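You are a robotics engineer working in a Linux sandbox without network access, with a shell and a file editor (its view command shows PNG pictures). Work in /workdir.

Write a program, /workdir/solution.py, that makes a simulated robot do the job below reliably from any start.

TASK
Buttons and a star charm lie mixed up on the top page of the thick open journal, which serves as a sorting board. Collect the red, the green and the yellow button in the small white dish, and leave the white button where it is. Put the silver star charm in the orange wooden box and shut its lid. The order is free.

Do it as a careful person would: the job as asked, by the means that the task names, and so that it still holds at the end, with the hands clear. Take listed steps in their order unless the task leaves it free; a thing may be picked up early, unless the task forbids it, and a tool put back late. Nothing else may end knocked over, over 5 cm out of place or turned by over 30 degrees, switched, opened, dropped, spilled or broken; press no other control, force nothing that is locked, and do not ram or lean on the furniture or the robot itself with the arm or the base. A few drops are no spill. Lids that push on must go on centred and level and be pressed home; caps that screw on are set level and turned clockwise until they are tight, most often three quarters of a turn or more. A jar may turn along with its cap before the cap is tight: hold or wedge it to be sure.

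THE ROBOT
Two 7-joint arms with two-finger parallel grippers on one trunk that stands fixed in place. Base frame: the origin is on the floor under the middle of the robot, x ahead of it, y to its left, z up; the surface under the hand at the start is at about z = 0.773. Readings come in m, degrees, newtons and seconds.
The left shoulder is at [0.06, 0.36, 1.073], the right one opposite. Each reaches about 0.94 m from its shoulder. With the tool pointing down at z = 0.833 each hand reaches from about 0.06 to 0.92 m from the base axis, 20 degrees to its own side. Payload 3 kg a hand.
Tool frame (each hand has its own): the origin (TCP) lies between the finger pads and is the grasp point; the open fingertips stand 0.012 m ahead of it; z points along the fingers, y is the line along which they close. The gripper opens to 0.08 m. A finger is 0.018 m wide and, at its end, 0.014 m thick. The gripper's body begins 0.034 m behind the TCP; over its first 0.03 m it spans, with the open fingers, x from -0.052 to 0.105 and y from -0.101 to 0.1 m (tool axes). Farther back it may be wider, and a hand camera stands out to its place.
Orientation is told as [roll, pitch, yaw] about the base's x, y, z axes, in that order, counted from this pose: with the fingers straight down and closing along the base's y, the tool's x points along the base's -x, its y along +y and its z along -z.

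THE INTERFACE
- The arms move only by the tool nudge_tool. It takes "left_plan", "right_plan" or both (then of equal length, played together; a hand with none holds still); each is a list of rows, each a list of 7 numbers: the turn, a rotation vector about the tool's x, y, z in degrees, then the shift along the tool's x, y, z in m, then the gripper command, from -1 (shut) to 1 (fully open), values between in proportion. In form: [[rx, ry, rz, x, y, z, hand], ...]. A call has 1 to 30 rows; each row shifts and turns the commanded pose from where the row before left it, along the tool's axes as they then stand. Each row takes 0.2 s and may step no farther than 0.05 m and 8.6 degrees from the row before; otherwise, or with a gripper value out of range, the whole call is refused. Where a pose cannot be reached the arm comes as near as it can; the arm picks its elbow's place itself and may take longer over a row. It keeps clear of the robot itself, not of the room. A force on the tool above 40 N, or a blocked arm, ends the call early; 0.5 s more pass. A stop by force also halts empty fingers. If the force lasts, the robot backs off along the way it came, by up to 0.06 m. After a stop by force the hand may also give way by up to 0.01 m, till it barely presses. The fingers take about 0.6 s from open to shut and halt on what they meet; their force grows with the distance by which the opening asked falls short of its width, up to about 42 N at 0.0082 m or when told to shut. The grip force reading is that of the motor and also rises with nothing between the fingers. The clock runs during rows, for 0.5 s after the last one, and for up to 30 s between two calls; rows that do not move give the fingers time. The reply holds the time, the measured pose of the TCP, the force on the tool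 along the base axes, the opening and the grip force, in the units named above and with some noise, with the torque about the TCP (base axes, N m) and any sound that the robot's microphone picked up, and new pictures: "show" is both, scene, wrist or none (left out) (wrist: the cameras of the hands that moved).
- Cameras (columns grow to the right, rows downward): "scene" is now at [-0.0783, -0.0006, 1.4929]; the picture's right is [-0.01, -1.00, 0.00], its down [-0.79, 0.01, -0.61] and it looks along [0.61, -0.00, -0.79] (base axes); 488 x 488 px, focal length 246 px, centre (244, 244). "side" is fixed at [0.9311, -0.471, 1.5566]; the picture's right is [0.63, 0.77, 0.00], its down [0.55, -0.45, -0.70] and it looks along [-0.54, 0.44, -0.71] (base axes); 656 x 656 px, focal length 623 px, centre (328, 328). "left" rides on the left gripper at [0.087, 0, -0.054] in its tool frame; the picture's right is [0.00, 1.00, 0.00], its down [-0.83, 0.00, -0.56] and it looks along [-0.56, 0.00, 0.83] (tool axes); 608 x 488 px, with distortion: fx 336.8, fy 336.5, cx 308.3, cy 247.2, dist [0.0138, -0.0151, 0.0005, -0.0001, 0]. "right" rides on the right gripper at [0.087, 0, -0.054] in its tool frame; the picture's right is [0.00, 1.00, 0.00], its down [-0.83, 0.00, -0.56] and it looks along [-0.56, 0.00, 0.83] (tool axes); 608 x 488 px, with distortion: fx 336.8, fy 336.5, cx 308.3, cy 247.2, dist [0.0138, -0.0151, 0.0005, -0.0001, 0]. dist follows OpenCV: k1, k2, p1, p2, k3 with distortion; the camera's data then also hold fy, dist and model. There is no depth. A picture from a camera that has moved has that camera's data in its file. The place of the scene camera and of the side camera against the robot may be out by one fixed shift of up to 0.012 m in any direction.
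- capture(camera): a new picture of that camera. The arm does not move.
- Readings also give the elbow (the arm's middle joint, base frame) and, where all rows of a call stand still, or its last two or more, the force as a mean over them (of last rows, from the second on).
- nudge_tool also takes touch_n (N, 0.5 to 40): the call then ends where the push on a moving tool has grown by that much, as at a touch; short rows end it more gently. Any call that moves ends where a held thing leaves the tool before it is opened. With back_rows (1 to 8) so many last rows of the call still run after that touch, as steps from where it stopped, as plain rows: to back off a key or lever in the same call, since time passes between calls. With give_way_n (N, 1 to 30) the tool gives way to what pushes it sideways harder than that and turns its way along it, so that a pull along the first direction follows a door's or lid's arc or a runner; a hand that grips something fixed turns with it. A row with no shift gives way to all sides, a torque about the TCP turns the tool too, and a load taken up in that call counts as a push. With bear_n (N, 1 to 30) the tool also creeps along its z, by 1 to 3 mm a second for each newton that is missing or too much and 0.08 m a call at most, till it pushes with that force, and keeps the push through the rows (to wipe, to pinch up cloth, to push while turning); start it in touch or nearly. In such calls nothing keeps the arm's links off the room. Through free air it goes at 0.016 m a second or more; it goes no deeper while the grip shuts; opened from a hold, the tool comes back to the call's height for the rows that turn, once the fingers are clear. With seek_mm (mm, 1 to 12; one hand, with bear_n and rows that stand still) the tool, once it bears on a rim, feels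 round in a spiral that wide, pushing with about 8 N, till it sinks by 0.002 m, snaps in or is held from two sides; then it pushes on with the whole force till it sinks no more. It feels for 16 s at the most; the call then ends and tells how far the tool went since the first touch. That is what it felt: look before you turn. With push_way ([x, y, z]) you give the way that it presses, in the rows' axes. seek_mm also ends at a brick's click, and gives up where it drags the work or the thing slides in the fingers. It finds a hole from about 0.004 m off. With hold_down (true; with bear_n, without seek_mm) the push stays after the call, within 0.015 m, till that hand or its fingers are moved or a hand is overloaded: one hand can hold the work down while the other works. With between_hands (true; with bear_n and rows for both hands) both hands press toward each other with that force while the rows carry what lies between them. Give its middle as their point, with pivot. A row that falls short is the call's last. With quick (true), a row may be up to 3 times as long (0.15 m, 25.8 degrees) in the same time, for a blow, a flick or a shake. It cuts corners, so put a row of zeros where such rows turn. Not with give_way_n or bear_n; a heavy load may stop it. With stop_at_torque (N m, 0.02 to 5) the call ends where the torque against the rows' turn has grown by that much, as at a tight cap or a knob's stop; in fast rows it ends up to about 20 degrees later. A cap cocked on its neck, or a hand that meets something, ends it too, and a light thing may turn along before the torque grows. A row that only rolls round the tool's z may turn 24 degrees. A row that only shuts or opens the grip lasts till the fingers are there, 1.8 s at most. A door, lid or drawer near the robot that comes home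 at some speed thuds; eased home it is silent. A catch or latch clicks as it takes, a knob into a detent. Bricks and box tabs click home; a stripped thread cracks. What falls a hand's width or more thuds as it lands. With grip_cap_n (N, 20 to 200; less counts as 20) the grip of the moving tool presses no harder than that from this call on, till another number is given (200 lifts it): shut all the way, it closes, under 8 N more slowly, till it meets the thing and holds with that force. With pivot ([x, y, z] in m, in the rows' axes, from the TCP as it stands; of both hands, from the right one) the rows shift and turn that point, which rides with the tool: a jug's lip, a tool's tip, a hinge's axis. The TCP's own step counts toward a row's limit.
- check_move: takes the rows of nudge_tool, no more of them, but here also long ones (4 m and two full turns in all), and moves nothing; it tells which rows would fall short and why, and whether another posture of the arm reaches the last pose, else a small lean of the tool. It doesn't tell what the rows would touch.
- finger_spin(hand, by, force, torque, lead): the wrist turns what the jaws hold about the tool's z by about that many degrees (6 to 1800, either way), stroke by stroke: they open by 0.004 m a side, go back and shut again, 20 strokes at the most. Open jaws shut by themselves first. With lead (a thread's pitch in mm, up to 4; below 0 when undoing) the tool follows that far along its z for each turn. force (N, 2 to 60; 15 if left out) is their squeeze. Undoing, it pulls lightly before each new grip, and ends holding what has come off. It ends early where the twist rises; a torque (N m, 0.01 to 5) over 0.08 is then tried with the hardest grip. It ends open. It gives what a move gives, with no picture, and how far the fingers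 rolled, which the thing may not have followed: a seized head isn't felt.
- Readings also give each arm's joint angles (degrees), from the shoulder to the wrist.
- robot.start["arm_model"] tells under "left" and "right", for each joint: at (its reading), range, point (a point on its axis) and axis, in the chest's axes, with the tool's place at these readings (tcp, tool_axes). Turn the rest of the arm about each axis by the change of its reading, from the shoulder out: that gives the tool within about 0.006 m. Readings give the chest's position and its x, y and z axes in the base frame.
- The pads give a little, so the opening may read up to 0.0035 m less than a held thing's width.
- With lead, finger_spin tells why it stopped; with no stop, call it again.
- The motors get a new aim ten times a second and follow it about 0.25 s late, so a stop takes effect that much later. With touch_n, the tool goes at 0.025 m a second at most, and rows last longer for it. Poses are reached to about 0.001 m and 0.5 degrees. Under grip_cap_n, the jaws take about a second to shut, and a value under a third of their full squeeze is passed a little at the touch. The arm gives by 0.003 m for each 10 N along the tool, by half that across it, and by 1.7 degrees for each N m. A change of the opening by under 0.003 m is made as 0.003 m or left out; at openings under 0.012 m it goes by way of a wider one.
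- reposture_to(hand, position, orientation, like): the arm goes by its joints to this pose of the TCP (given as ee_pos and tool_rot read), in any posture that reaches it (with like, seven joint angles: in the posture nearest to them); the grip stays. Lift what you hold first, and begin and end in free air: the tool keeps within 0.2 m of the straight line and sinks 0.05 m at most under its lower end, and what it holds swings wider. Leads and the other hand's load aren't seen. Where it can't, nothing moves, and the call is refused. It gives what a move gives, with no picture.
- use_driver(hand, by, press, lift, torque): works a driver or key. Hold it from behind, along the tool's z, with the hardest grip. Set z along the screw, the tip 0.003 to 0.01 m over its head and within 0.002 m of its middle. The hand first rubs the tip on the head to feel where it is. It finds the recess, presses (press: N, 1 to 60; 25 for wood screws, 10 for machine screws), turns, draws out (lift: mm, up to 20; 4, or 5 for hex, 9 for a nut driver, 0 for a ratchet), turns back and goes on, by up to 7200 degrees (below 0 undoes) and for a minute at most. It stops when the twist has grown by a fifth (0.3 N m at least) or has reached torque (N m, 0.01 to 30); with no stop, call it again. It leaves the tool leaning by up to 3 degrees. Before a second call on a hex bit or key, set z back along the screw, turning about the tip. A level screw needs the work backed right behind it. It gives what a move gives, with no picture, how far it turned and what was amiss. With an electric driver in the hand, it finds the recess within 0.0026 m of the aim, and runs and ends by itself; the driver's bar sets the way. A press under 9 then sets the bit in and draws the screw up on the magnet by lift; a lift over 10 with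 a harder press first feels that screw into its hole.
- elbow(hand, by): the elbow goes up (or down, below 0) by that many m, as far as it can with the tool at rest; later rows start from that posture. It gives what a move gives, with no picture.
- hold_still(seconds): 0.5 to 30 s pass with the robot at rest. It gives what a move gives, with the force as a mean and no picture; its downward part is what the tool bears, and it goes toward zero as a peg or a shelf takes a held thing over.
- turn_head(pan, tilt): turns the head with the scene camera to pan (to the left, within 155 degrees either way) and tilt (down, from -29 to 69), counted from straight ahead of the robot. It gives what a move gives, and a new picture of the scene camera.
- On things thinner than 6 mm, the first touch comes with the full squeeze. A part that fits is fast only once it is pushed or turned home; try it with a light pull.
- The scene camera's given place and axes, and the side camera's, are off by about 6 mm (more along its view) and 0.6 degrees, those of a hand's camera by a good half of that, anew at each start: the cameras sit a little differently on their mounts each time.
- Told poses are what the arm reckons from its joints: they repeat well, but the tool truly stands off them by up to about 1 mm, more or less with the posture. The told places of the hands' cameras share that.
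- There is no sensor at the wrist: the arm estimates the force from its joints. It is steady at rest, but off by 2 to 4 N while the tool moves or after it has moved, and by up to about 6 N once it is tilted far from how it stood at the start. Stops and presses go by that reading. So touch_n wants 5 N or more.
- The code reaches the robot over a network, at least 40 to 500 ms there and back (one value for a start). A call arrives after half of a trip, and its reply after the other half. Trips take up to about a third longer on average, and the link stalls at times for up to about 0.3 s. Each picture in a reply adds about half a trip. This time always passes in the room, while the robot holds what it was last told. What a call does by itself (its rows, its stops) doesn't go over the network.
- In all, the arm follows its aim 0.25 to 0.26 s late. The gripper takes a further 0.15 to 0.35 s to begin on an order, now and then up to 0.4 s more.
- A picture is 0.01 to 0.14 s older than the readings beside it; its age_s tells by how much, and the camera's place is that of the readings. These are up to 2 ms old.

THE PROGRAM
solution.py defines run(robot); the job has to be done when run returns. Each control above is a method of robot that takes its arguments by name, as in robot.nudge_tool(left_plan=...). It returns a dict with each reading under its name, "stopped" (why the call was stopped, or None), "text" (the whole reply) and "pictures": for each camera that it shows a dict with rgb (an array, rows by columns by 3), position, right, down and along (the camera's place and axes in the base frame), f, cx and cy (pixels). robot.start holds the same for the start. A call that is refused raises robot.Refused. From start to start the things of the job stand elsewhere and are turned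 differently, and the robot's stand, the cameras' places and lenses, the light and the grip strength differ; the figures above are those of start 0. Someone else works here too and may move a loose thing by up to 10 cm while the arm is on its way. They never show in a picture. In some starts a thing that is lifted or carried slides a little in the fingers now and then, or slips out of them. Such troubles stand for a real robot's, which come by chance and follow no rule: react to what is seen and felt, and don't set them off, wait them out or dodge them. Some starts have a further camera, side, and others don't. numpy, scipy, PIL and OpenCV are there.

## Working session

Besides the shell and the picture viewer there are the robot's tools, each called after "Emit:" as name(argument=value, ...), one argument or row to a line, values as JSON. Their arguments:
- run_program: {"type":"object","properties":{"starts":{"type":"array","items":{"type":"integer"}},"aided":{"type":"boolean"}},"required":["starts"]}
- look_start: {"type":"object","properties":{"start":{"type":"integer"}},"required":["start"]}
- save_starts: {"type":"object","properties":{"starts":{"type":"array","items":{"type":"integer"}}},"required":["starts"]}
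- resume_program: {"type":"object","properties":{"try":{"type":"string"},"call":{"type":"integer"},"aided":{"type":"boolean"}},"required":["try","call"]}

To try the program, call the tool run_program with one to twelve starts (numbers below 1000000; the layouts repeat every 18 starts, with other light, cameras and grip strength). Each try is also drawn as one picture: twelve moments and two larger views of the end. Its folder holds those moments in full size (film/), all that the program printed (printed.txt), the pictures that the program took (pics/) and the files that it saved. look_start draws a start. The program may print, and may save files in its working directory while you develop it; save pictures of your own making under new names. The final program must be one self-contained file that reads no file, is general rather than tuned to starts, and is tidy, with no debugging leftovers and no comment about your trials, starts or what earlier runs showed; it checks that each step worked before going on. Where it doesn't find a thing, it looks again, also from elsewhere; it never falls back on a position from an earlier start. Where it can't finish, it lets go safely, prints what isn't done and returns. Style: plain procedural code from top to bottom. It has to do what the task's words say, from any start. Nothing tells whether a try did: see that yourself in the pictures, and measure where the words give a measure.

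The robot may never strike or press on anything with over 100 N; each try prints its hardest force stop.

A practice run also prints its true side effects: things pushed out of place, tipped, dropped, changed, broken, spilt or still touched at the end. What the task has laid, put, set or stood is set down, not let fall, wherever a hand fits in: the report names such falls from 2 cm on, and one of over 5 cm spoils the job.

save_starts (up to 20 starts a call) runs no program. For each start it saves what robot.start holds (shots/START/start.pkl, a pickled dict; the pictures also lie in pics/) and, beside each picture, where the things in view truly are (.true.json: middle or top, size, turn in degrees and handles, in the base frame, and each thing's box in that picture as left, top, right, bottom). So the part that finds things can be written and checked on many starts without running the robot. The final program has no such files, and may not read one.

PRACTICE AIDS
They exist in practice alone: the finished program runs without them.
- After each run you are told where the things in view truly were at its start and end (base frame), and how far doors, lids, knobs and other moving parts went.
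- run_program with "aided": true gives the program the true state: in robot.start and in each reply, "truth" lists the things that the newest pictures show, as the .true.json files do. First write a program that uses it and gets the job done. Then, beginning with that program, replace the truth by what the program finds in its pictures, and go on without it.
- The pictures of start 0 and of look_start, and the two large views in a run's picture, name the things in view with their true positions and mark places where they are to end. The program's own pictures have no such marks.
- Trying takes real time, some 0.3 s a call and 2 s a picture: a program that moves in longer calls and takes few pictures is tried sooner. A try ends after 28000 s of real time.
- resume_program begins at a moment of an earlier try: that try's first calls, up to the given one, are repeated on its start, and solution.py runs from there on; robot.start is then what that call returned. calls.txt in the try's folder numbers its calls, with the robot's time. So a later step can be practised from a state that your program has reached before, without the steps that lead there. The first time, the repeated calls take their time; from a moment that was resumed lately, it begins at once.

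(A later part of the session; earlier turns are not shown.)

Emit:
run_program(
  starts=[108009,108010,108011,108012,108013,108014,108015,108016,108017],
)

```text
start 108009: the program ran to its end; ended at 193 s after 70 calls; force stops 0; side effects: none; picture: runs/040_start108009/film.png
truly, at the start (base frame, m): star charm middle [0.72, -0.012, 0.824], turned -90.0 degrees; wooden trinket box middle [0.438, 0.276, 0.774], turned -5.0 degrees; trinket box lid middle [0.442, 0.326, 0.821], turned to 110.0 degrees (shut 0.0, open 110.0); button middle [0.717, -0.074, 0.824], turned -90.0 degrees; trinket dish middle [0.475, -0.198, 0.773], turned -144.0 degrees; button middle [0.774, -0.058, 0.824], turned -90.0 degrees; button middle [0.832, -0.042, 0.824], turned -90.0 degrees; seahorse chipboard shape middle [0.66, -0.151, 0.775], turned -90.0 degrees; lighthouse chipboard shape middle [0.662, -0.18, 0.775], turned -90.0 degrees; sailing boat chipboard shape middle [0.648, -0.217, 0.775], turned -90.0 degrees; first journal insert middle [0.764, -0.023, 0.817], turned to -0.0 degrees (shut 0.0, open 180.0); kelp chipboard shape middle [0.65, -0.261, 0.775], turned -90.0 degrees; second journal insert middle [0.766, -0.024, 0.806], turned to -0.0 degrees (shut 0.0, open 175.0); eraser middle [0.62, 0.35, 0.766], turned -70.0 degrees; third journal insert middle [0.768, -0.026, 0.794], turned to -0.0 degrees (shut 0.0, open 160.0); jellyfish chipboard shape middle [0.755, -0.158, 0.775], turned -90.0 degrees
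truly, at the end (base frame, m): star charm middle [0.44, 0.266, 0.765], turned 32.0 degrees; wooden trinket box middle [0.438, 0.276, 0.774], turned -5.0 degrees; trinket box lid middle [0.438, 0.276, 0.791], turned to -0.0 degrees (shut 0.0, open 110.0); button middle [0.469, -0.212, 0.766], turned -91.0 degrees; trinket dish middle [0.475, -0.198, 0.773], turned -144.0 degrees; button middle [0.468, -0.188, 0.766], turned -42.0 degrees; button middle [0.483, -0.2, 0.768], turned -137.0 degrees; star charm middle [0.41, 0.27, 0.765], turned 4.0 degrees; star charm middle [0.467, 0.266, 0.765], turned 44.0 degrees; blank hang tag middle [0.635, 0.48, 0.761], turned -88.0 degrees; kelp sticker middle [0.643, -0.404, 0.774], its own corners [[0.629, -0.375, 0.774], [0.629, -0.432, 0.774], [0.657, -0.432, 0.774], [0.657, -0.375, 0.774]], 100% lying open; eraser middle [0.62, 0.35, 0.766], turned -70.0 degrees; glue cap middle [0.762, -0.46, 0.935], turned 162.0 degrees; fair winds sticker middle [0.676, -0.404, 0.774], its own corners [[0.664, -0.375, 0.774], [0.663, -0.432, 0.774], [0.688, -0.432, 0.774], [0.688, -0.375, 0.774]], 100% lying open; bone folder middle [0.65, -0.621, 0.776], turned -78.0 degrees; starfish sticker middle [0.671, -0.342, 0.774], its own corners [[0.651, -0.316, 0.774], [0.651, -0.368, 0.774], [0.701, -0.368, 0.774], [0.701, -0.317, 0.774]], 100% lying open
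truly, parts that move: trinket box lid turns from 0 (shut) to 110 (open) degrees: 110 at the start, -0 to 110 on the way, -0 at the end; first journal insert turns from 0 (shut) to 180 (open) degrees: -0 at the start, -0 to -0 on the way, -0 at the end; second journal insert turns from 0 (shut) to 175 (open) degrees: -0 at the start, -0 to -0 on the way, -0 at the end; third journal insert turns from 0 (shut) to 160 (open) degrees: -0 at the start, -0 to -0 on the way, -0 at the end; journal cover turns from 0 (shut) to 190 (open) degrees: 190 at the start, 190 to 190 on the way, 190 at the end
Done.

start 108010: the program ran to its end; ended at 180 s after 67 calls; force stops 0; side effects: none; picture: runs/040_start108010/film.png
truly, at the start (base frame, m): star charm middle [0.62, -0.062, 0.824], turned -90.0 degrees; wooden trinket box middle [0.425, 0.032, 0.774], turned 81.0 degrees; trinket box lid middle [0.376, 0.04, 0.821], turned to 110.0 degrees (shut 0.0, open 110.0); button middle [0.617, -0.124, 0.824], turned -90.0 degrees; trinket dish middle [0.439, -0.098, 0.773], turned -176.0 degrees; button middle [0.674, -0.108, 0.824], turned -90.0 degrees; button middle [0.732, -0.092, 0.824], turned -90.0 degrees; lighthouse chipboard shape middle [0.562, -0.23, 0.775], turned -90.0 degrees; seahorse chipboard shape middle [0.56, -0.201, 0.775], turned -90.0 degrees; sailing boat chipboard shape middle [0.548, -0.267, 0.775], turned -90.0 degrees; kelp chipboard shape middle [0.55, -0.311, 0.775], turned -90.0 degrees; jellyfish chipboard shape middle [0.655, -0.208, 0.775], turned -90.0 degrees; chipboard backing board middle [0.667, -0.252, 0.773], turned -90.0 degrees; first journal insert middle [0.664, -0.073, 0.817], turned to -0.0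 degrees (shut 0.0, open 180.0); second journal insert middle [0.666, -0.074, 0.806], turned to -0.0 degrees (shut 0.0, open 175.0); sea picture sheet middle [0.679, -0.319, 0.775], its own corners [[0.559, -0.239, 0.775], [0.59, -0.432, 0.774], [0.796, -0.396, 0.774], [0.767, -0.209, 0.775]], 100% lying open
truly, at the end (base frame, m): star charm middle [0.435, 0.034, 0.765], turned 116.0 degrees; wooden trinket box middle [0.425, 0.032, 0.774], turned 81.0 degrees; trinket box lid middle [0.425, 0.032, 0.791], turned to -0.0 degrees (shut 0.0, open 110.0); button middle [0.429, -0.09, 0.766], turned -88.0 degrees; trinket dish middle [0.439, -0.098, 0.773], turned -176.0 degrees; button middle [0.441, -0.112, 0.766], turned -85.0 degrees; button middle [0.455, -0.091, 0.766], turned -26.0 degrees; glue cap middle [0.662, -0.51, 0.935], turned 162.0 degrees; kelp sticker middle [0.543, -0.454, 0.774], its own corners [[0.529, -0.425, 0.774], [0.529, -0.482, 0.774], [0.557, -0.482, 0.774], [0.557, -0.425, 0.774]], 100% lying open; blank hang tag middle [0.535, 0.43, 0.761], turned -88.0 degrees; fair winds sticker middle [0.576, -0.454, 0.774], its own corners [[0.563, -0.425, 0.774], [0.563, -0.482, 0.774], [0.588, -0.482, 0.774], [0.588, -0.425, 0.774]], 100% lying open; starfish sticker middle [0.571, -0.392, 0.774], its own corners [[0.551, -0.366, 0.774], [0.551, -0.418, 0.774], [0.601, -0.418, 0.774], [0.601, -0.366, 0.774]], 100% lying open; glue bottle middle [0.662, -0.51, 0.858], turned 162.0 degrees; eraser middle [0.52, 0.3, 0.766], turned -70.0 degrees; kelp chipboard shape middle [0.55, -0.311, 0.775], turned -90.0 degrees; herring sticker middle [0.62, -0.455, 0.774], its own corners [[0.596, -0.427, 0.774], [0.596, -0.483, 0.774], [0.644, -0.483, 0.774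], [0.644, -0.427, 0.774]], 100% lying open
truly, parts that move: trinket box lid turns from 0 (shut) to 110 (open) degrees: 110 at the start, -0 to 110 on the way, -0 at the end; first journal insert turns from 0 (shut) to 180 (open) degrees: -0 at the start, -0 to -0 on the way, 0 at the end; second journal insert turns from 0 (shut) to 175 (open) degrees: -0 at the start, -0 to -0 on the way, -0 at the end; third journal insert turns from 0 (shut) to 160 (open) degrees: -0 at the start, -0 to -0 on the way, -0 at the end; journal cover turns from 0 (shut) to 190 (open) degrees: 190 at the start, 190 to 190 on the way, 190 at the end
Done.

start 108011: the program ran to its end; ended at 173 s after 68 calls; force stops 0; side effects: none; picture: runs/040_start108011/film.png
truly, at the start (base frame, m): star charm middle [0.62, -0.012, 0.824], turned -90.0 degrees; wooden trinket box middle [0.39, 0.306, 0.774], turned 131.0 degrees; trinket box lid middle [0.352, 0.273, 0.821], turned to 110.0 degrees (shut 0.0, open 110.0); button middle [0.617, -0.074, 0.824], turned -90.0 degrees; trinket dish middle [0.45, -0.041, 0.773], turned 170.0 degrees; button middle [0.674, -0.058, 0.824], turned -90.0 degrees; button middle [0.732, -0.042, 0.824], turned -90.0 degrees; first journal insert middle [0.664, -0.023, 0.817], turned to -0.0 degrees (shut 0.0, open 180.0); second journal insert middle [0.666, -0.023, 0.806], turned to -0.0 degrees (shut 0.0, open 175.0); button middle [0.697, 0.01, 0.824], turned -90.0 degrees; jellyfish chipboard shape middle [0.655, -0.158, 0.775], turned -90.0 degrees; third journal insert middle [0.668, -0.026, 0.794], turned to -0.0 degrees (shut 0.0, open 160.0); seahorse chipboard shape middle [0.56, -0.151, 0.775], turned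 -90.0 degrees; lighthouse chipboard shape middle [0.562, -0.18, 0.775], turned -90.0 degrees; chipboard backing board middle [0.667, -0.202, 0.773], turned -90.0 degrees; journal middle [0.66, -0.026, 0.78], turned -90.0 degrees
truly, at the end (base frame, m): star charm middle [0.4, 0.316, 0.765], turned -120.0 degrees; wooden trinket box middle [0.39, 0.306, 0.774], turned 131.0 degrees; trinket box lid middle [0.39, 0.306, 0.791], turned to -0.0 degrees (shut 0.0, open 110.0); button middle [0.442, -0.051, 0.766], turned -93.0 degrees; trinket dish middle [0.45, -0.041, 0.773], turned 170.0 degrees; button middle [0.463, -0.043, 0.766], turned -158.0 degrees; button middle [0.442, -0.028, 0.766], turned -105.0 degrees; glue cap middle [0.662, -0.46, 0.935], turned 162.0 degrees; star charm middle [0.376, 0.333, 0.765], turned -180.0 degrees; kelp sticker middle [0.543, -0.404, 0.774], its own corners [[0.529, -0.375, 0.774], [0.529, -0.432, 0.774], [0.557, -0.432, 0.774], [0.557, -0.375, 0.774]], 100% lying open; blank hang tag middle [0.535, 0.48, 0.761], turned -88.0 degrees; star charm middle [0.414, 0.29, 0.765], turned 140.0 degrees; eraser middle [0.52, 0.35, 0.766], turned -70.0 degrees; fair winds sticker middle [0.576, -0.404, 0.774], its own corners [[0.564, -0.375, 0.774], [0.564, -0.432, 0.774], [0.588, -0.432, 0.774], [0.588, -0.375, 0.774]], 100% lying open; glue bottle middle [0.662, -0.46, 0.858], turned 162.0 degrees; bone folder middle [0.55, -0.62, 0.776], turned -78.0 degrees
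truly, parts that move: trinket box lid turns from 0 (shut) to 110 (open) degrees: 110 at the start, -0 to 110 on the way, -0 at the end; first journal insert turns from 0 (shut) to 180 (open) degrees: -0 at the start, -0 to -0 on the way, 0 at the end; second journal insert turns from 0 (shut) to 175 (open) degrees: -0 at the start, -0 to -0 on the way, -0 at the end; third journal insert turns from 0 (shut) to 160 (open) degrees: -0 at the start, -0 to -0 on the way, -0 at the end; journal cover turns from 0 (shut) to 190 (open) degrees: 190 at the start, 190 to 190 on the way, 190 at the end
Done.

start 108012: the program ran to its end; ended at 220 s after 78 calls; force stops 0; side effects: none; picture: runs/040_start108012/film.png
truly, at the start (base frame, m): star charm middle [0.62, -0.062, 0.824], turned -90.0 degrees; wooden trinket box middle [0.341, 0.131, 0.774], turned -31.0 degrees; trinket box lid middle [0.366, 0.174, 0.821], turned to 110.0 degrees (shut 0.0, open 110.0); button middle [0.617, -0.124, 0.824], turned -90.0 degrees; trinket dish middle [0.306, -0.127, 0.773], turned 115.0 degrees; button middle [0.674, -0.108, 0.824], turned -90.0 degrees; button middle [0.732, -0.092, 0.824], turned -90.0 degrees; eraser middle [0.52, 0.3, 0.766], turned -70.0 degrees; blank hang tag middle [0.615, 0.43, 0.761], turned -94.0 degrees; blank hang tag middle [0.69, 0.43, 0.761], turned -87.0 degrees; ink pad lid middle [0.8, 0.33, 0.777], turned -90.0 degrees; blank hang tag middle [0.535, 0.43, 0.761], turned -88.0 degrees; ink pad middle [0.8, 0.33, 0.769], turned -90.0 degrees; glue cap middle [0.662, -0.51, 0.935], turned 162.0 degrees; journal cover middle [0.636, 0.04, 0.81], turned to 190.0 degrees (shut 0.0, open 190.0); lighthouse chipboard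 shape middle [0.562, -0.23, 0.775], turned -90.0 degrees
truly, at the end (base frame, m): star charm middle [0.336, 0.122, 0.765], turned -102.0 degrees; wooden trinket box middle [0.341, 0.131, 0.774], turned -31.0 degrees; trinket box lid middle [0.341, 0.131, 0.791], turned to -0.0 degrees (shut 0.0, open 110.0); button middle [0.301, -0.143, 0.766], turned -86.0 degrees; trinket dish middle [0.307, -0.129, 0.773], turned 113.0 degrees; button middle [0.296, -0.123, 0.768], turned -19.0 degrees; button middle [0.322, -0.13, 0.766], turned -52.0 degrees; glue cap middle [0.662, -0.51, 0.935], turned 162.0 degrees; kelp sticker middle [0.543, -0.454, 0.774], its own corners [[0.529, -0.425, 0.774], [0.529, -0.482, 0.774], [0.557, -0.482, 0.774], [0.557, -0.425, 0.774]], 100% lying open; blank hang tag middle [0.535, 0.43, 0.761], turned -88.0 degrees; fair winds sticker middle [0.576, -0.454, 0.774], its own corners [[0.564, -0.425, 0.774], [0.564, -0.482, 0.774], [0.588, -0.482, 0.774], [0.588, -0.425, 0.774]], 100% lying open; starfish sticker middle [0.571, -0.392, 0.774], its own corners [[0.551, -0.366, 0.774], [0.551, -0.418, 0.774], [0.601, -0.418, 0.774], [0.601, -0.366, 0.774]], 100% lying open; glue bottle middle [0.662, -0.51, 0.858], turned 162.0 degrees; eraser middle [0.52, 0.3, 0.766], turned -70.0 degrees; kelp chipboard shape middle [0.55, -0.31, 0.775], turned -90.0 degrees; herring sticker middle [0.62, -0.455, 0.774], its own corners [[0.596, -0.427, 0.774], [0.596, -0.482, 0.774], [0.644, -0.482, 0.774], [0.644, -0.427, 0.774]], 100% lying open
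truly, parts that move: trinket box lid turns from 0 (shut) to 110 (open) degrees: 110 at the start, -0 to 110 on the way, -0 at the end; journal cover turns from 0 (shut) to 190 (open) degrees: 190 at the start, 190 to 190 on the way, 190 at the end; first journal insert turns from 0 (shut) to 180 (open) degrees: -0 at the start, -0 to -0 on the way, 0 at the end; second journal insert turns from 0 (shut) to 175 (open) degrees: -0 at the start, -0 to -0 on the way, -0 at the end; third journal insert turns from 0 (shut) to 160 (open) degrees: -0 at the start, -0 to -0 on the way, -0 at the end
Done.

start 108013: the program ran to its end; ended at 218 s after 82 calls; force stops 0; side effects: none; picture: runs/040_start108013/film.png
truly, at the start (base frame, m): star charm middle [0.67, 0.038, 0.824], turned -90.0 degrees; wooden trinket box middle [0.346, 0.152, 0.774], turned -101.0 degrees; trinket box lid middle [0.395, 0.142, 0.821], turned to 110.0 degrees (shut 0.0, open 110.0); button middle [0.667, -0.024, 0.824], turned -90.0 degrees; trinket dish middle [0.318, -0.186, 0.773], turned -90.0 degrees; button middle [0.724, -0.008, 0.824], turned -90.0 degrees; button middle [0.782, 0.008, 0.824], turned -90.0 degrees; glue cap middle [0.712, -0.41, 0.935], turned 162.0 degrees; kelp chipboard shape middle [0.6, -0.211, 0.775], turned -90.0 degrees; sailing boat chipboard shape middle [0.598, -0.167, 0.775], turned -90.0 degrees; lighthouse chipboard shape middle [0.612, -0.13, 0.775], turned -90.0 degrees; seahorse chipboard shape middle [0.61, -0.101, 0.775], turned -90.0 degrees; starfish sticker middle [0.621, -0.292, 0.774], its own corners [[0.601, -0.266, 0.774], [0.601, -0.318, 0.774], [0.651, -0.318, 0.774], [0.651, -0.266, 0.774]], 100%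 lying open; kelp sticker middle [0.593, -0.354, 0.774], its own corners [[0.579, -0.325, 0.774], [0.579, -0.382, 0.774], [0.607, -0.382, 0.774], [0.607, -0.325, 0.774]], 100% lying open; journal cover middle [0.686, 0.14, 0.81], turned to 190.0 degrees (shut 0.0, open 190.0); chipboard backing board middle [0.717, -0.152, 0.773], turned -90.0 degrees
truly, at the end (base frame, m): star charm middle [0.338, 0.153, 0.765], turned -29.0 degrees; wooden trinket box middle [0.346, 0.152, 0.774], turned -101.0 degrees; trinket box lid middle [0.346, 0.152, 0.791], turned to -0.0 degrees (shut 0.0, open 110.0); button middle [0.306, -0.196, 0.766], turned -115.0 degrees; trinket dish middle [0.318, -0.187, 0.773], turned -89.0 degrees; button middle [0.329, -0.192, 0.766], turned 174.0 degrees; button middle [0.314, -0.172, 0.766], turned -141.0 degrees; eraser middle [0.57, 0.4, 0.766], turned -70.0 degrees; glue cap middle [0.712, -0.41, 0.935], turned 162.0 degrees; blank hang tag middle [0.585, 0.53, 0.761], turned -88.0 degrees; bone folder middle [0.6, -0.571, 0.776], turned -78.0 degrees; kelp sticker middle [0.593, -0.354, 0.774], its own corners [[0.579, -0.325, 0.774], [0.579, -0.382, 0.774], [0.607, -0.382, 0.774], [0.607, -0.325, 0.774]], 100% lying open; fair winds sticker middle [0.626, -0.354, 0.774], its own corners [[0.614, -0.325, 0.774], [0.614, -0.382, 0.774], [0.638, -0.382, 0.774], [0.638, -0.325, 0.774]], 100% lying open; glue bottle middle [0.712, -0.41, 0.858], turned 162.0 degrees; blank hang tag middle [0.665, 0.53, 0.761], turned -94.0 degrees; starfish sticker middle [0.621, -0.292, 0.774], its own corners [[0.601, -0.266, 0.774], [0.601, -0.318, 0.774], [0.651, -0.318, 0.774], [0.651, -0.266, 0.774]], 100% lying open
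truly, parts that move: trinket box lid turns from 0 (shut) to 110 (open) degrees: 110 at the start, -0 to 110 on the way, -0 at the end; journal cover turns from 0 (shut) to 190 (open) degrees: 190 at the start, 190 to 190 on the way, 190 at the end; first journal insert turns from 0 (shut) to 180 (open) degrees: -0 at the start, -0 to -0 on the way, 0 at the end; second journal insert turns from 0 (shut) to 175 (open) degrees: -0 at the start, -0 to -0 on the way, -0 at the end; third journal insert turns from 0 (shut) to 160 (open) degrees: -0 at the start, -0 to -0 on the way, -0 at the end
Done.

start 108014: the program ran to its end; ended at 164 s after 65 calls; force stops 0; side effects: none; picture: runs/040_start108014/film.png
truly, at the start (base frame, m): star charm middle [0.72, -0.062, 0.824], turned -90.0 degrees; wooden trinket box middle [0.416, -0.116, 0.774], turned 27.0 degrees; trinket box lid middle [0.393, -0.071, 0.821], turned to 110.0 degrees (shut 0.0, open 110.0); button middle [0.717, -0.124, 0.824], turned -90.0 degrees; trinket dish middle [0.485, -0.272, 0.773], turned 26.0 degrees; button middle [0.774, -0.108, 0.824], turned -90.0 degrees; button middle [0.832, -0.092, 0.824], turned -90.0 degrees; glue cap middle [0.762, -0.51, 0.935], turned 162.0 degrees; kelp sticker middle [0.643, -0.454, 0.774], its own corners [[0.629, -0.425, 0.774], [0.629, -0.482, 0.774], [0.657, -0.482, 0.774], [0.657, -0.425, 0.774]], 100% lying open; journal cover middle [0.736, 0.04, 0.81], turned to 190.0 degrees (shut 0.0, open 190.0); starfish sticker middle [0.671, -0.392, 0.774], its own corners [[0.651, -0.366, 0.774], [0.651, -0.418, 0.774], [0.701, -0.418, 0.774], [0.701, -0.366, 0.774]], 100% lying open; kelp chipboard shape middle [0.65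, -0.31, 0.775], turned -90.0 degrees; fair winds sticker middle [0.676, -0.454, 0.774], its own corners [[0.664, -0.425, 0.774], [0.664, -0.482, 0.774], [0.688, -0.482, 0.774], [0.688, -0.425, 0.774]], 100% lying open; eraser middle [0.62, 0.3, 0.766], turned -70.0 degrees; sailing boat chipboard shape middle [0.648, -0.267, 0.775], turned -90.0 degrees; glue bottle middle [0.762, -0.51, 0.858], turned 162.0 degrees
truly, at the end (base frame, m): star charm middle [0.42, -0.122, 0.765], turned 99.0 degrees; wooden trinket box middle [0.416, -0.116, 0.774], turned 27.0 degrees; trinket box lid middle [0.416, -0.116, 0.791], turned to -0.0 degrees (shut 0.0, open 110.0); button middle [0.477, -0.285, 0.766], turned -90.0 degrees; trinket dish middle [0.485, -0.272, 0.773], turned 26.0 degrees; button middle [0.479, -0.263, 0.766], turned -48.0 degrees; button middle [0.495, -0.274, 0.768], turned -117.0 degrees; kelp sticker middle [0.643, -0.454, 0.774], its own corners [[0.629, -0.425, 0.774], [0.629, -0.482, 0.774], [0.657, -0.482, 0.774], [0.657, -0.425, 0.774]], 100% lying open; blank hang tag middle [0.635, 0.43, 0.761], turned -88.0 degrees; glue cap middle [0.762, -0.51, 0.935], turned 162.0 degrees; fair winds sticker middle [0.676, -0.454, 0.774], its own corners [[0.664, -0.425, 0.774], [0.664, -0.482, 0.774], [0.688, -0.482, 0.774], [0.688, -0.425, 0.774]], 100% lying open; starfish sticker middle [0.671, -0.392, 0.774], its own corners [[0.651, -0.366, 0.774], [0.651, -0.418, 0.774], [0.701, -0.418, 0.774], [0.701, -0.366, 0.774]], 100% lying open; eraser middle [0.62, 0.3, 0.766], turned -70.0 degrees; kelp chipboard shape middle [0.65, -0.31, 0.775], turned -90.0 degrees
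truly, parts that move: trinket box lid turns from 0 (shut) to 110 (open) degrees: 110 at the start, -0 to 110 on the way, -0 at the end; journal cover turns from 0 (shut) to 190 (open) degrees: 190 at the start, 190 to 190 on the way, 190 at the end; first journal insert turns from 0 (shut) to 180 (open) degrees: -0 at the start, -0 to -0 on the way, 0 at the end; second journal insert turns from 0 (shut) to 175 (open) degrees: -0 at the start, -0 to -0 on the way, -0 at the end; third journal insert turns from 0 (shut) to 160 (open) degrees: -0 at the start, -0 to -0 on the way, -0 at the end
Done.

start 108015: the program ran to its end; ended at 198 s after 70 calls; force stops 0; side effects: none; picture: runs/040_start108015/film.png
truly, at the start (base frame, m): star charm middle [0.62, -0.012, 0.824], turned -90.0 degrees; wooden trinket box middle [0.393, 0.257, 0.774], turned 79.0 degrees; trinket box lid middle [0.344, 0.267, 0.821], turned to 110.0 degrees (shut 0.0, open 110.0); button middle [0.617, -0.074, 0.824], turned -90.0 degrees; trinket dish middle [0.381, -0.204, 0.773], turned 69.0 degrees; button middle [0.674, -0.058, 0.824], turned -90.0 degrees; button middle [0.732, -0.042, 0.824], turned -90.0 degrees; star charm middle [0.406, 0.285, 0.765], turned 128.0 degrees; star charm middle [0.395, 0.228, 0.765], turned 88.0 degrees; eraser middle [0.52, 0.35, 0.766], turned -70.0 degrees; first journal insert middle [0.664, -0.023, 0.817], turned to -0.0 degrees (shut 0.0, open 180.0); second journal insert middle [0.666, -0.024, 0.806], turned to -0.0 degrees (shut 0.0, open 175.0); button middle [0.697, 0.01, 0.824], turned -90.0 degrees; jellyfish chipboard shape middle [0.655, -0.158, 0.775], turned -90.0 degrees; chipboard backing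 board middle [0.667, -0.202, 0.773], turned -90.0 degrees; third journal insert middle [0.668, -0.026, 0.794], turned to -0.0 degrees (shut 0.0, open 160.0)
truly, at the end (base frame, m): star charm middle [0.4, 0.257, 0.765], turned -173.0 degrees; wooden trinket box middle [0.393, 0.257, 0.774], turned 79.0 degrees; trinket box lid middle [0.393, 0.257, 0.791], turned to -0.0 degrees (shut 0.0, open 110.0); button middle [0.37, -0.197, 0.766], turned -92.0 degrees; trinket dish middle [0.381, -0.204, 0.773], turned 69.0 degrees; button middle [0.385, -0.218, 0.766], turned -111.0 degrees; button middle [0.39, -0.196, 0.768], turned -110.0 degrees; glue cap middle [0.662, -0.46, 0.935], turned 162.0 degrees; kelp sticker middle [0.543, -0.404, 0.774], its own corners [[0.529, -0.375, 0.774], [0.529, -0.432, 0.774], [0.557, -0.432, 0.774], [0.557, -0.375, 0.774]], 100% lying open; blank hang tag middle [0.535, 0.48, 0.761], turned -88.0 degrees; star charm middle [0.406, 0.285, 0.765], turned 128.0 degrees; eraser middle [0.52, 0.35, 0.766], turned -70.0 degrees; fair winds sticker middle [0.576, -0.404, 0.774], its own corners [[0.564, -0.375, 0.774], [0.563, -0.432, 0.774], [0.588, -0.432, 0.774], [0.588, -0.375, 0.774]], 100% lying open; glue bottle middle [0.662, -0.46, 0.858], turned 162.0 degrees; bone folder middle [0.55, -0.621, 0.776], turned -78.0 degrees; starfish sticker middle [0.571, -0.342, 0.774], its own corners [[0.551, -0.316, 0.774], [0.551, -0.368, 0.774], [0.601, -0.368, 0.774], [0.601, -0.316, 0.774]], 100% lying open
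truly, parts that move: trinket box lid turns from 0 (shut) to 110 (open) degrees: 110 at the start, -0 to 110 on the way, -0 at the end; first journal insert turns from 0 (shut) to 180 (open) degrees: -0 at the start, -0 to -0 on the way, 0 at the end; second journal insert turns from 0 (shut) to 175 (open) degrees: -0 at the start, -0 to -0 on the way, -0 at the end; third journal insert turns from 0 (shut) to 160 (open) degrees: -0 at the start, -0 to -0 on the way, -0 at the end; journal cover turns from 0 (shut) to 190 (open) degrees: 190 at the start, 190 to 190 on the way, 190 at the end
Done.

start 108016: the program ran to its end; ended at 180 s after 70 calls; force stops 0; side effects: none; picture: runs/040_start108016/film.png
truly, at the start (base frame, m): star charm middle [0.72, 0.038, 0.824], turned -90.0 degrees; wooden trinket box middle [0.422, 0.343, 0.774], turned 81.0 degrees; trinket box lid middle [0.373, 0.351, 0.821], turned to 110.0 degrees (shut 0.0, open 110.0); button middle [0.717, -0.024, 0.824], turned -90.0 degrees; trinket dish middle [0.386, -0.088, 0.773], turned -8.0 degrees; button middle [0.774, -0.008, 0.824], turned -90.0 degrees; button middle [0.832, 0.008, 0.824], turned -90.0 degrees; eraser middle [0.62, 0.4, 0.766], turned -70.0 degrees; star charm middle [0.434, 0.371, 0.765], turned 130.0 degrees; blank hang tag middle [0.635, 0.53, 0.761], turned -88.0 degrees; star charm middle [0.425, 0.314, 0.765], turned 90.0 degrees; blank hang tag middle [0.715, 0.53, 0.761], turned -94.0 degrees; bone folder middle [0.65, -0.571, 0.776], turned -78.0 degrees; blank hang tag middle [0.79, 0.53, 0.761], turned -87.0 degrees; kelp sticker middle [0.643, -0.354, 0.774], its own corners [[0.629, -0.325, 0.774], [0.629, -0.382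, 0.774], [0.657, -0.382, 0.774], [0.657, -0.325, 0.774]], 100% lying open; fair winds sticker middle [0.676, -0.354, 0.774], its own corners [[0.664, -0.325, 0.774], [0.664, -0.382, 0.774], [0.688, -0.382, 0.774], [0.688, -0.325, 0.774]], 100% lying open
truly, at the end (base frame, m): star charm middle [0.43, 0.344, 0.765], turned -170.0 degrees; wooden trinket box middle [0.422, 0.343, 0.774], turned 81.0 degrees; trinket box lid middle [0.422, 0.343, 0.791], turned to -0.0 degrees (shut 0.0, open 110.0); button middle [0.376, -0.1, 0.766], turned -106.0 degrees; trinket dish middle [0.386, -0.088, 0.773], turned -8.0 degrees; button middle [0.381, -0.072, 0.766], turned -82.0 degrees; button middle [0.393, -0.089, 0.768], turned -68.0 degrees; star charm middle [0.434, 0.371, 0.765], turned 130.0 degrees; star charm middle [0.426, 0.314, 0.765], turned 90.0 degrees; eraser middle [0.62, 0.4, 0.766], turned -70.0 degrees; blank hang tag middle [0.635, 0.53, 0.761], turned -88.0 degrees; bone folder middle [0.65, -0.571, 0.776], turned -78.0 degrees; glue cap middle [0.762, -0.41, 0.935], turned 162.0 degrees; kelp sticker middle [0.643, -0.354, 0.774], its own corners [[0.629, -0.325, 0.774], [0.629, -0.382, 0.774], [0.657, -0.382, 0.774], [0.657, -0.325, 0.774]], 100% lying open; fair winds sticker middle [0.676, -0.354, 0.774], its own corners [[0.664, -0.325, 0.774], [0.664, -0.382, 0.774], [0.688, -0.382, 0.774], [0.688, -0.325, 0.774]], 100% lying open
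truly, parts that move: trinket box lid turns from 0 (shut) to 110 (open) degrees: 110 at the start, -0 to 110 on the way, -0 at the end; journal cover turns from 0 (shut) to 190 (open) degrees: 190 at the start, 190 to 190 on the way, 190 at the end; first journal insert turns from 0 (shut) to 180 (open) degrees: -0 at the start, -0 to -0 on the way, 0 at the end; second journal insert turns from 0 (shut) to 175 (open) degrees: -0 at the start, -0 to -0 on the way, -0 at the end; third journal insert turns from 0 (shut) to 160 (open) degrees: -0 at the start, -0 to -0 on the way, -0 at the end
Done.

start 108017: the program ran to its end; ended at 167 s after 64 calls; force stops 0; side effects: none; picture: runs/040_start108017/film.png
truly, at the start (base frame, m): star charm middle [0.67, 0.038, 0.824], turned -90.0 degrees; wooden trinket box middle [0.415, 0.366, 0.774], turned 143.0 degrees; trinket box lid middle [0.385, 0.326, 0.821], turned to 110.0 degrees (shut 0.0, open 110.0); button middle [0.667, -0.024, 0.824], turned -90.0 degrees; trinket dish middle [0.388, -0.27, 0.773], turned -141.0 degrees; button middle [0.724, -0.008, 0.824], turned -90.0 degrees; button middle [0.782, 0.008, 0.824], turned -90.0 degrees; seahorse chipboard shape middle [0.61, -0.101, 0.775], turned -90.0 degrees; lighthouse chipboard shape middle [0.612, -0.13, 0.775], turned -90.0 degrees; sailing boat chipboard shape middle [0.598, -0.167, 0.775], turned -90.0 degrees; kelp chipboard shape middle [0.6, -0.21, 0.775], turned -90.0 degrees; eraser middle [0.57, 0.4, 0.766], turned -70.0 degrees; jellyfish chipboard shape middle [0.705, -0.108, 0.775], turned -90.0 degrees; first journal insert middle [0.714, 0.027, 0.817], turned to -0.0 degrees (shut 0.0, open 180.0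); chipboard backing board middle [0.717, -0.152, 0.773], turned -90.0 degrees; second journal insert middle [0.716, 0.027, 0.806], turned to -0.0 degrees (shut 0.0, open 175.0)
truly, at the end (base frame, m): star charm middle [0.422, 0.377, 0.765], turned -145.0 degrees; wooden trinket box middle [0.415, 0.366, 0.774], turned 143.0 degrees; trinket box lid middle [0.415, 0.366, 0.791], turned to -0.0 degrees (shut 0.0, open 110.0); button middle [0.381, -0.28, 0.766], turned -92.0 degrees; trinket dish middle [0.387, -0.269, 0.773], turned -140.0 degrees; button middle [0.389, -0.255, 0.766], turned -88.0 degrees; button middle [0.397, -0.275, 0.768], turned -78.0 degrees; star charm middle [0.396, 0.39, 0.765], turned -168.0 degrees; star charm middle [0.442, 0.356, 0.765], turned 152.0 degrees; glue cap middle [0.712, -0.41, 0.935], turned 162.0 degrees; eraser middle [0.57, 0.4, 0.766], turned -70.0 degrees; blank hang tag middle [0.585, 0.53, 0.761], turned -88.0 degrees; bone folder middle [0.6, -0.57, 0.776], turned -78.0 degrees; kelp sticker middle [0.593, -0.354, 0.774], its own corners [[0.579, -0.325, 0.774], [0.579, -0.382, 0.774], [0.607, -0.382, 0.774], [0.607, -0.325, 0.774]], 100% lying open; fair winds sticker middle [0.626, -0.354, 0.774], its own corners [[0.614, -0.325, 0.774], [0.614, -0.382, 0.774], [0.638, -0.382, 0.774], [0.638, -0.325, 0.774]], 100% lying open; glue bottle middle [0.712, -0.41, 0.858], turned 162.0 degrees
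truly, parts that move: trinket box lid turns from 0 (shut) to 110 (open) degrees: 110 at the start, -0 to 110 on the way, -0 at the end; first journal insert turns from 0 (shut) to 180 (open) degrees: -0 at the start, -0 to -0 on the way, 0 at the end; second journal insert turns from 0 (shut) to 175 (open) degrees: -0 at the start, -0 to -0 on the way, -0 at the end; journal cover turns from 0 (shut) to 190 (open) degrees: 190 at the start, 190 to 190 on the way, 190 at the end; third journal insert turns from 0 (shut) to 160 (open) degrees: -0 at the start, -0 to -0 on the way, -0 at the end
Done.
```

```bash
cd /workdir && md5sum solution.py dev/final_v9.py && ls && ls runs 2>/dev/null | tail -25; cat dev/pm.py; cat dev/wf.py
```

```text
8243eafe3045456a71ca167e333100cf  solution.py
8243eafe3045456a71ca167e333100cf  dev/final_v9.py
dev
pics
runs
shots
solution.py
start0
summ.py
036_start90015
036_start90016
036_start90017
037_start90010
038_start54001
038_start54003
038_start54010
039_start108000
039_start108001
039_start108002
039_start108003
039_start108004
039_start108005
039_start108006
039_start108007
039_start108008
040_start108009
040_start108010
040_start108011
040_start108012
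040_start108013
040_start108014
040_start108015
040_start108016
040_start108017
# python3 pm.py RUN cols scale [first last] : montage of a final-build run's own pictures
import sys,glob,cv2,numpy as np
run,cols,sc=sys.argv[1],int(sys.argv[2]),float(sys.argv[3])
fs=sorted(f for f in glob.glob(f'/workdir/runs/{run}/pics/*.png') if 'scene' not in f and 'side' not in f)
if len(sys.argv)>4: fs=fs[int(sys.argv[4]):int(sys.argv[5]) if len(sys.argv)>5 else None]
ims=[]
for f in fs:
    i=cv2.resize(cv2.imread(f),None,fx=sc,fy=sc,interpolation=cv2.INTER_AREA); cv2.putText(i,f.split('/')[-1][:-4],(3,14),0,.5,(0,0,255),1); ims.append(i)
ims+=[ims[0]*0]*(-len(ims)%cols)
cv2.imwrite('/workdir/pics/m.png',np.vstack([np.hstack(ims[k:k+cols]) for k in range(0,len(ims),cols)])); print(len(fs))
# python3 wf.py glob.. : crop round the white button's start place in the last hand picture that shows it
import sys,glob,json,cv2,numpy as np
def star0(l):
    for f in glob.glob(f'/workdir/shots/{l}/pics/*.true.json'):
        t=json.load(open(f)); t=t if isinstance(t,list) else t.get('things',t)
        for x in t:
            c=x.get('centre') or x.get('middle')
            if x['name']=='star charm' and c[2]>.8: return np.array(c)
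ims=[]
for d in sorted(sum((glob.glob('/workdir/runs/'+g+'*') for g in sys.argv[1:]),[])):
    s=int(d.split('start')[1]); w=star0(s%18)+[.077,.022,.001]; best=None
    for f in sorted(glob.glob(d+'/pics/*_left.json')+glob.glob(d+'/pics/*_right.json')):
        j=json.load(open(f)); A=np.array([j['right'],j['down'],j['along']]); c=A@(w-j['position'])
        if c[2]<=0 or np.linalg.norm(c)>.3: continue
        p=c[:2]/c[2]*j['f']+[j['cx'],j['cy']]
        if 15<p[0]<593 and 15<p[1]<478: best=(f,p,j['f']/c[2])
    f,p,k=best; im=cv2.imread(f[:-4]+'png'); z=200/(.08*k)
    o=cv2.warpAffine(im,np.array([[z,0,100-z*p[0]],[0,z,100-z*p[1]]]),(200,200)); cv2.circle(o,(100,100),28,(0,0,255),1)
    cv2.putText(o,f"{s} {f.split('/')[-1][:3]}",(3,14),0,.5,(0,0,255),1); ims.append(o)
ims+=[ims[0]*0]*(-len(ims)%6)
cv2.imwrite('/workdir/pics/w.png',np.vstack([np.hstack(ims[k:k+6]) for k in range(0,len(ims),6)]))
```

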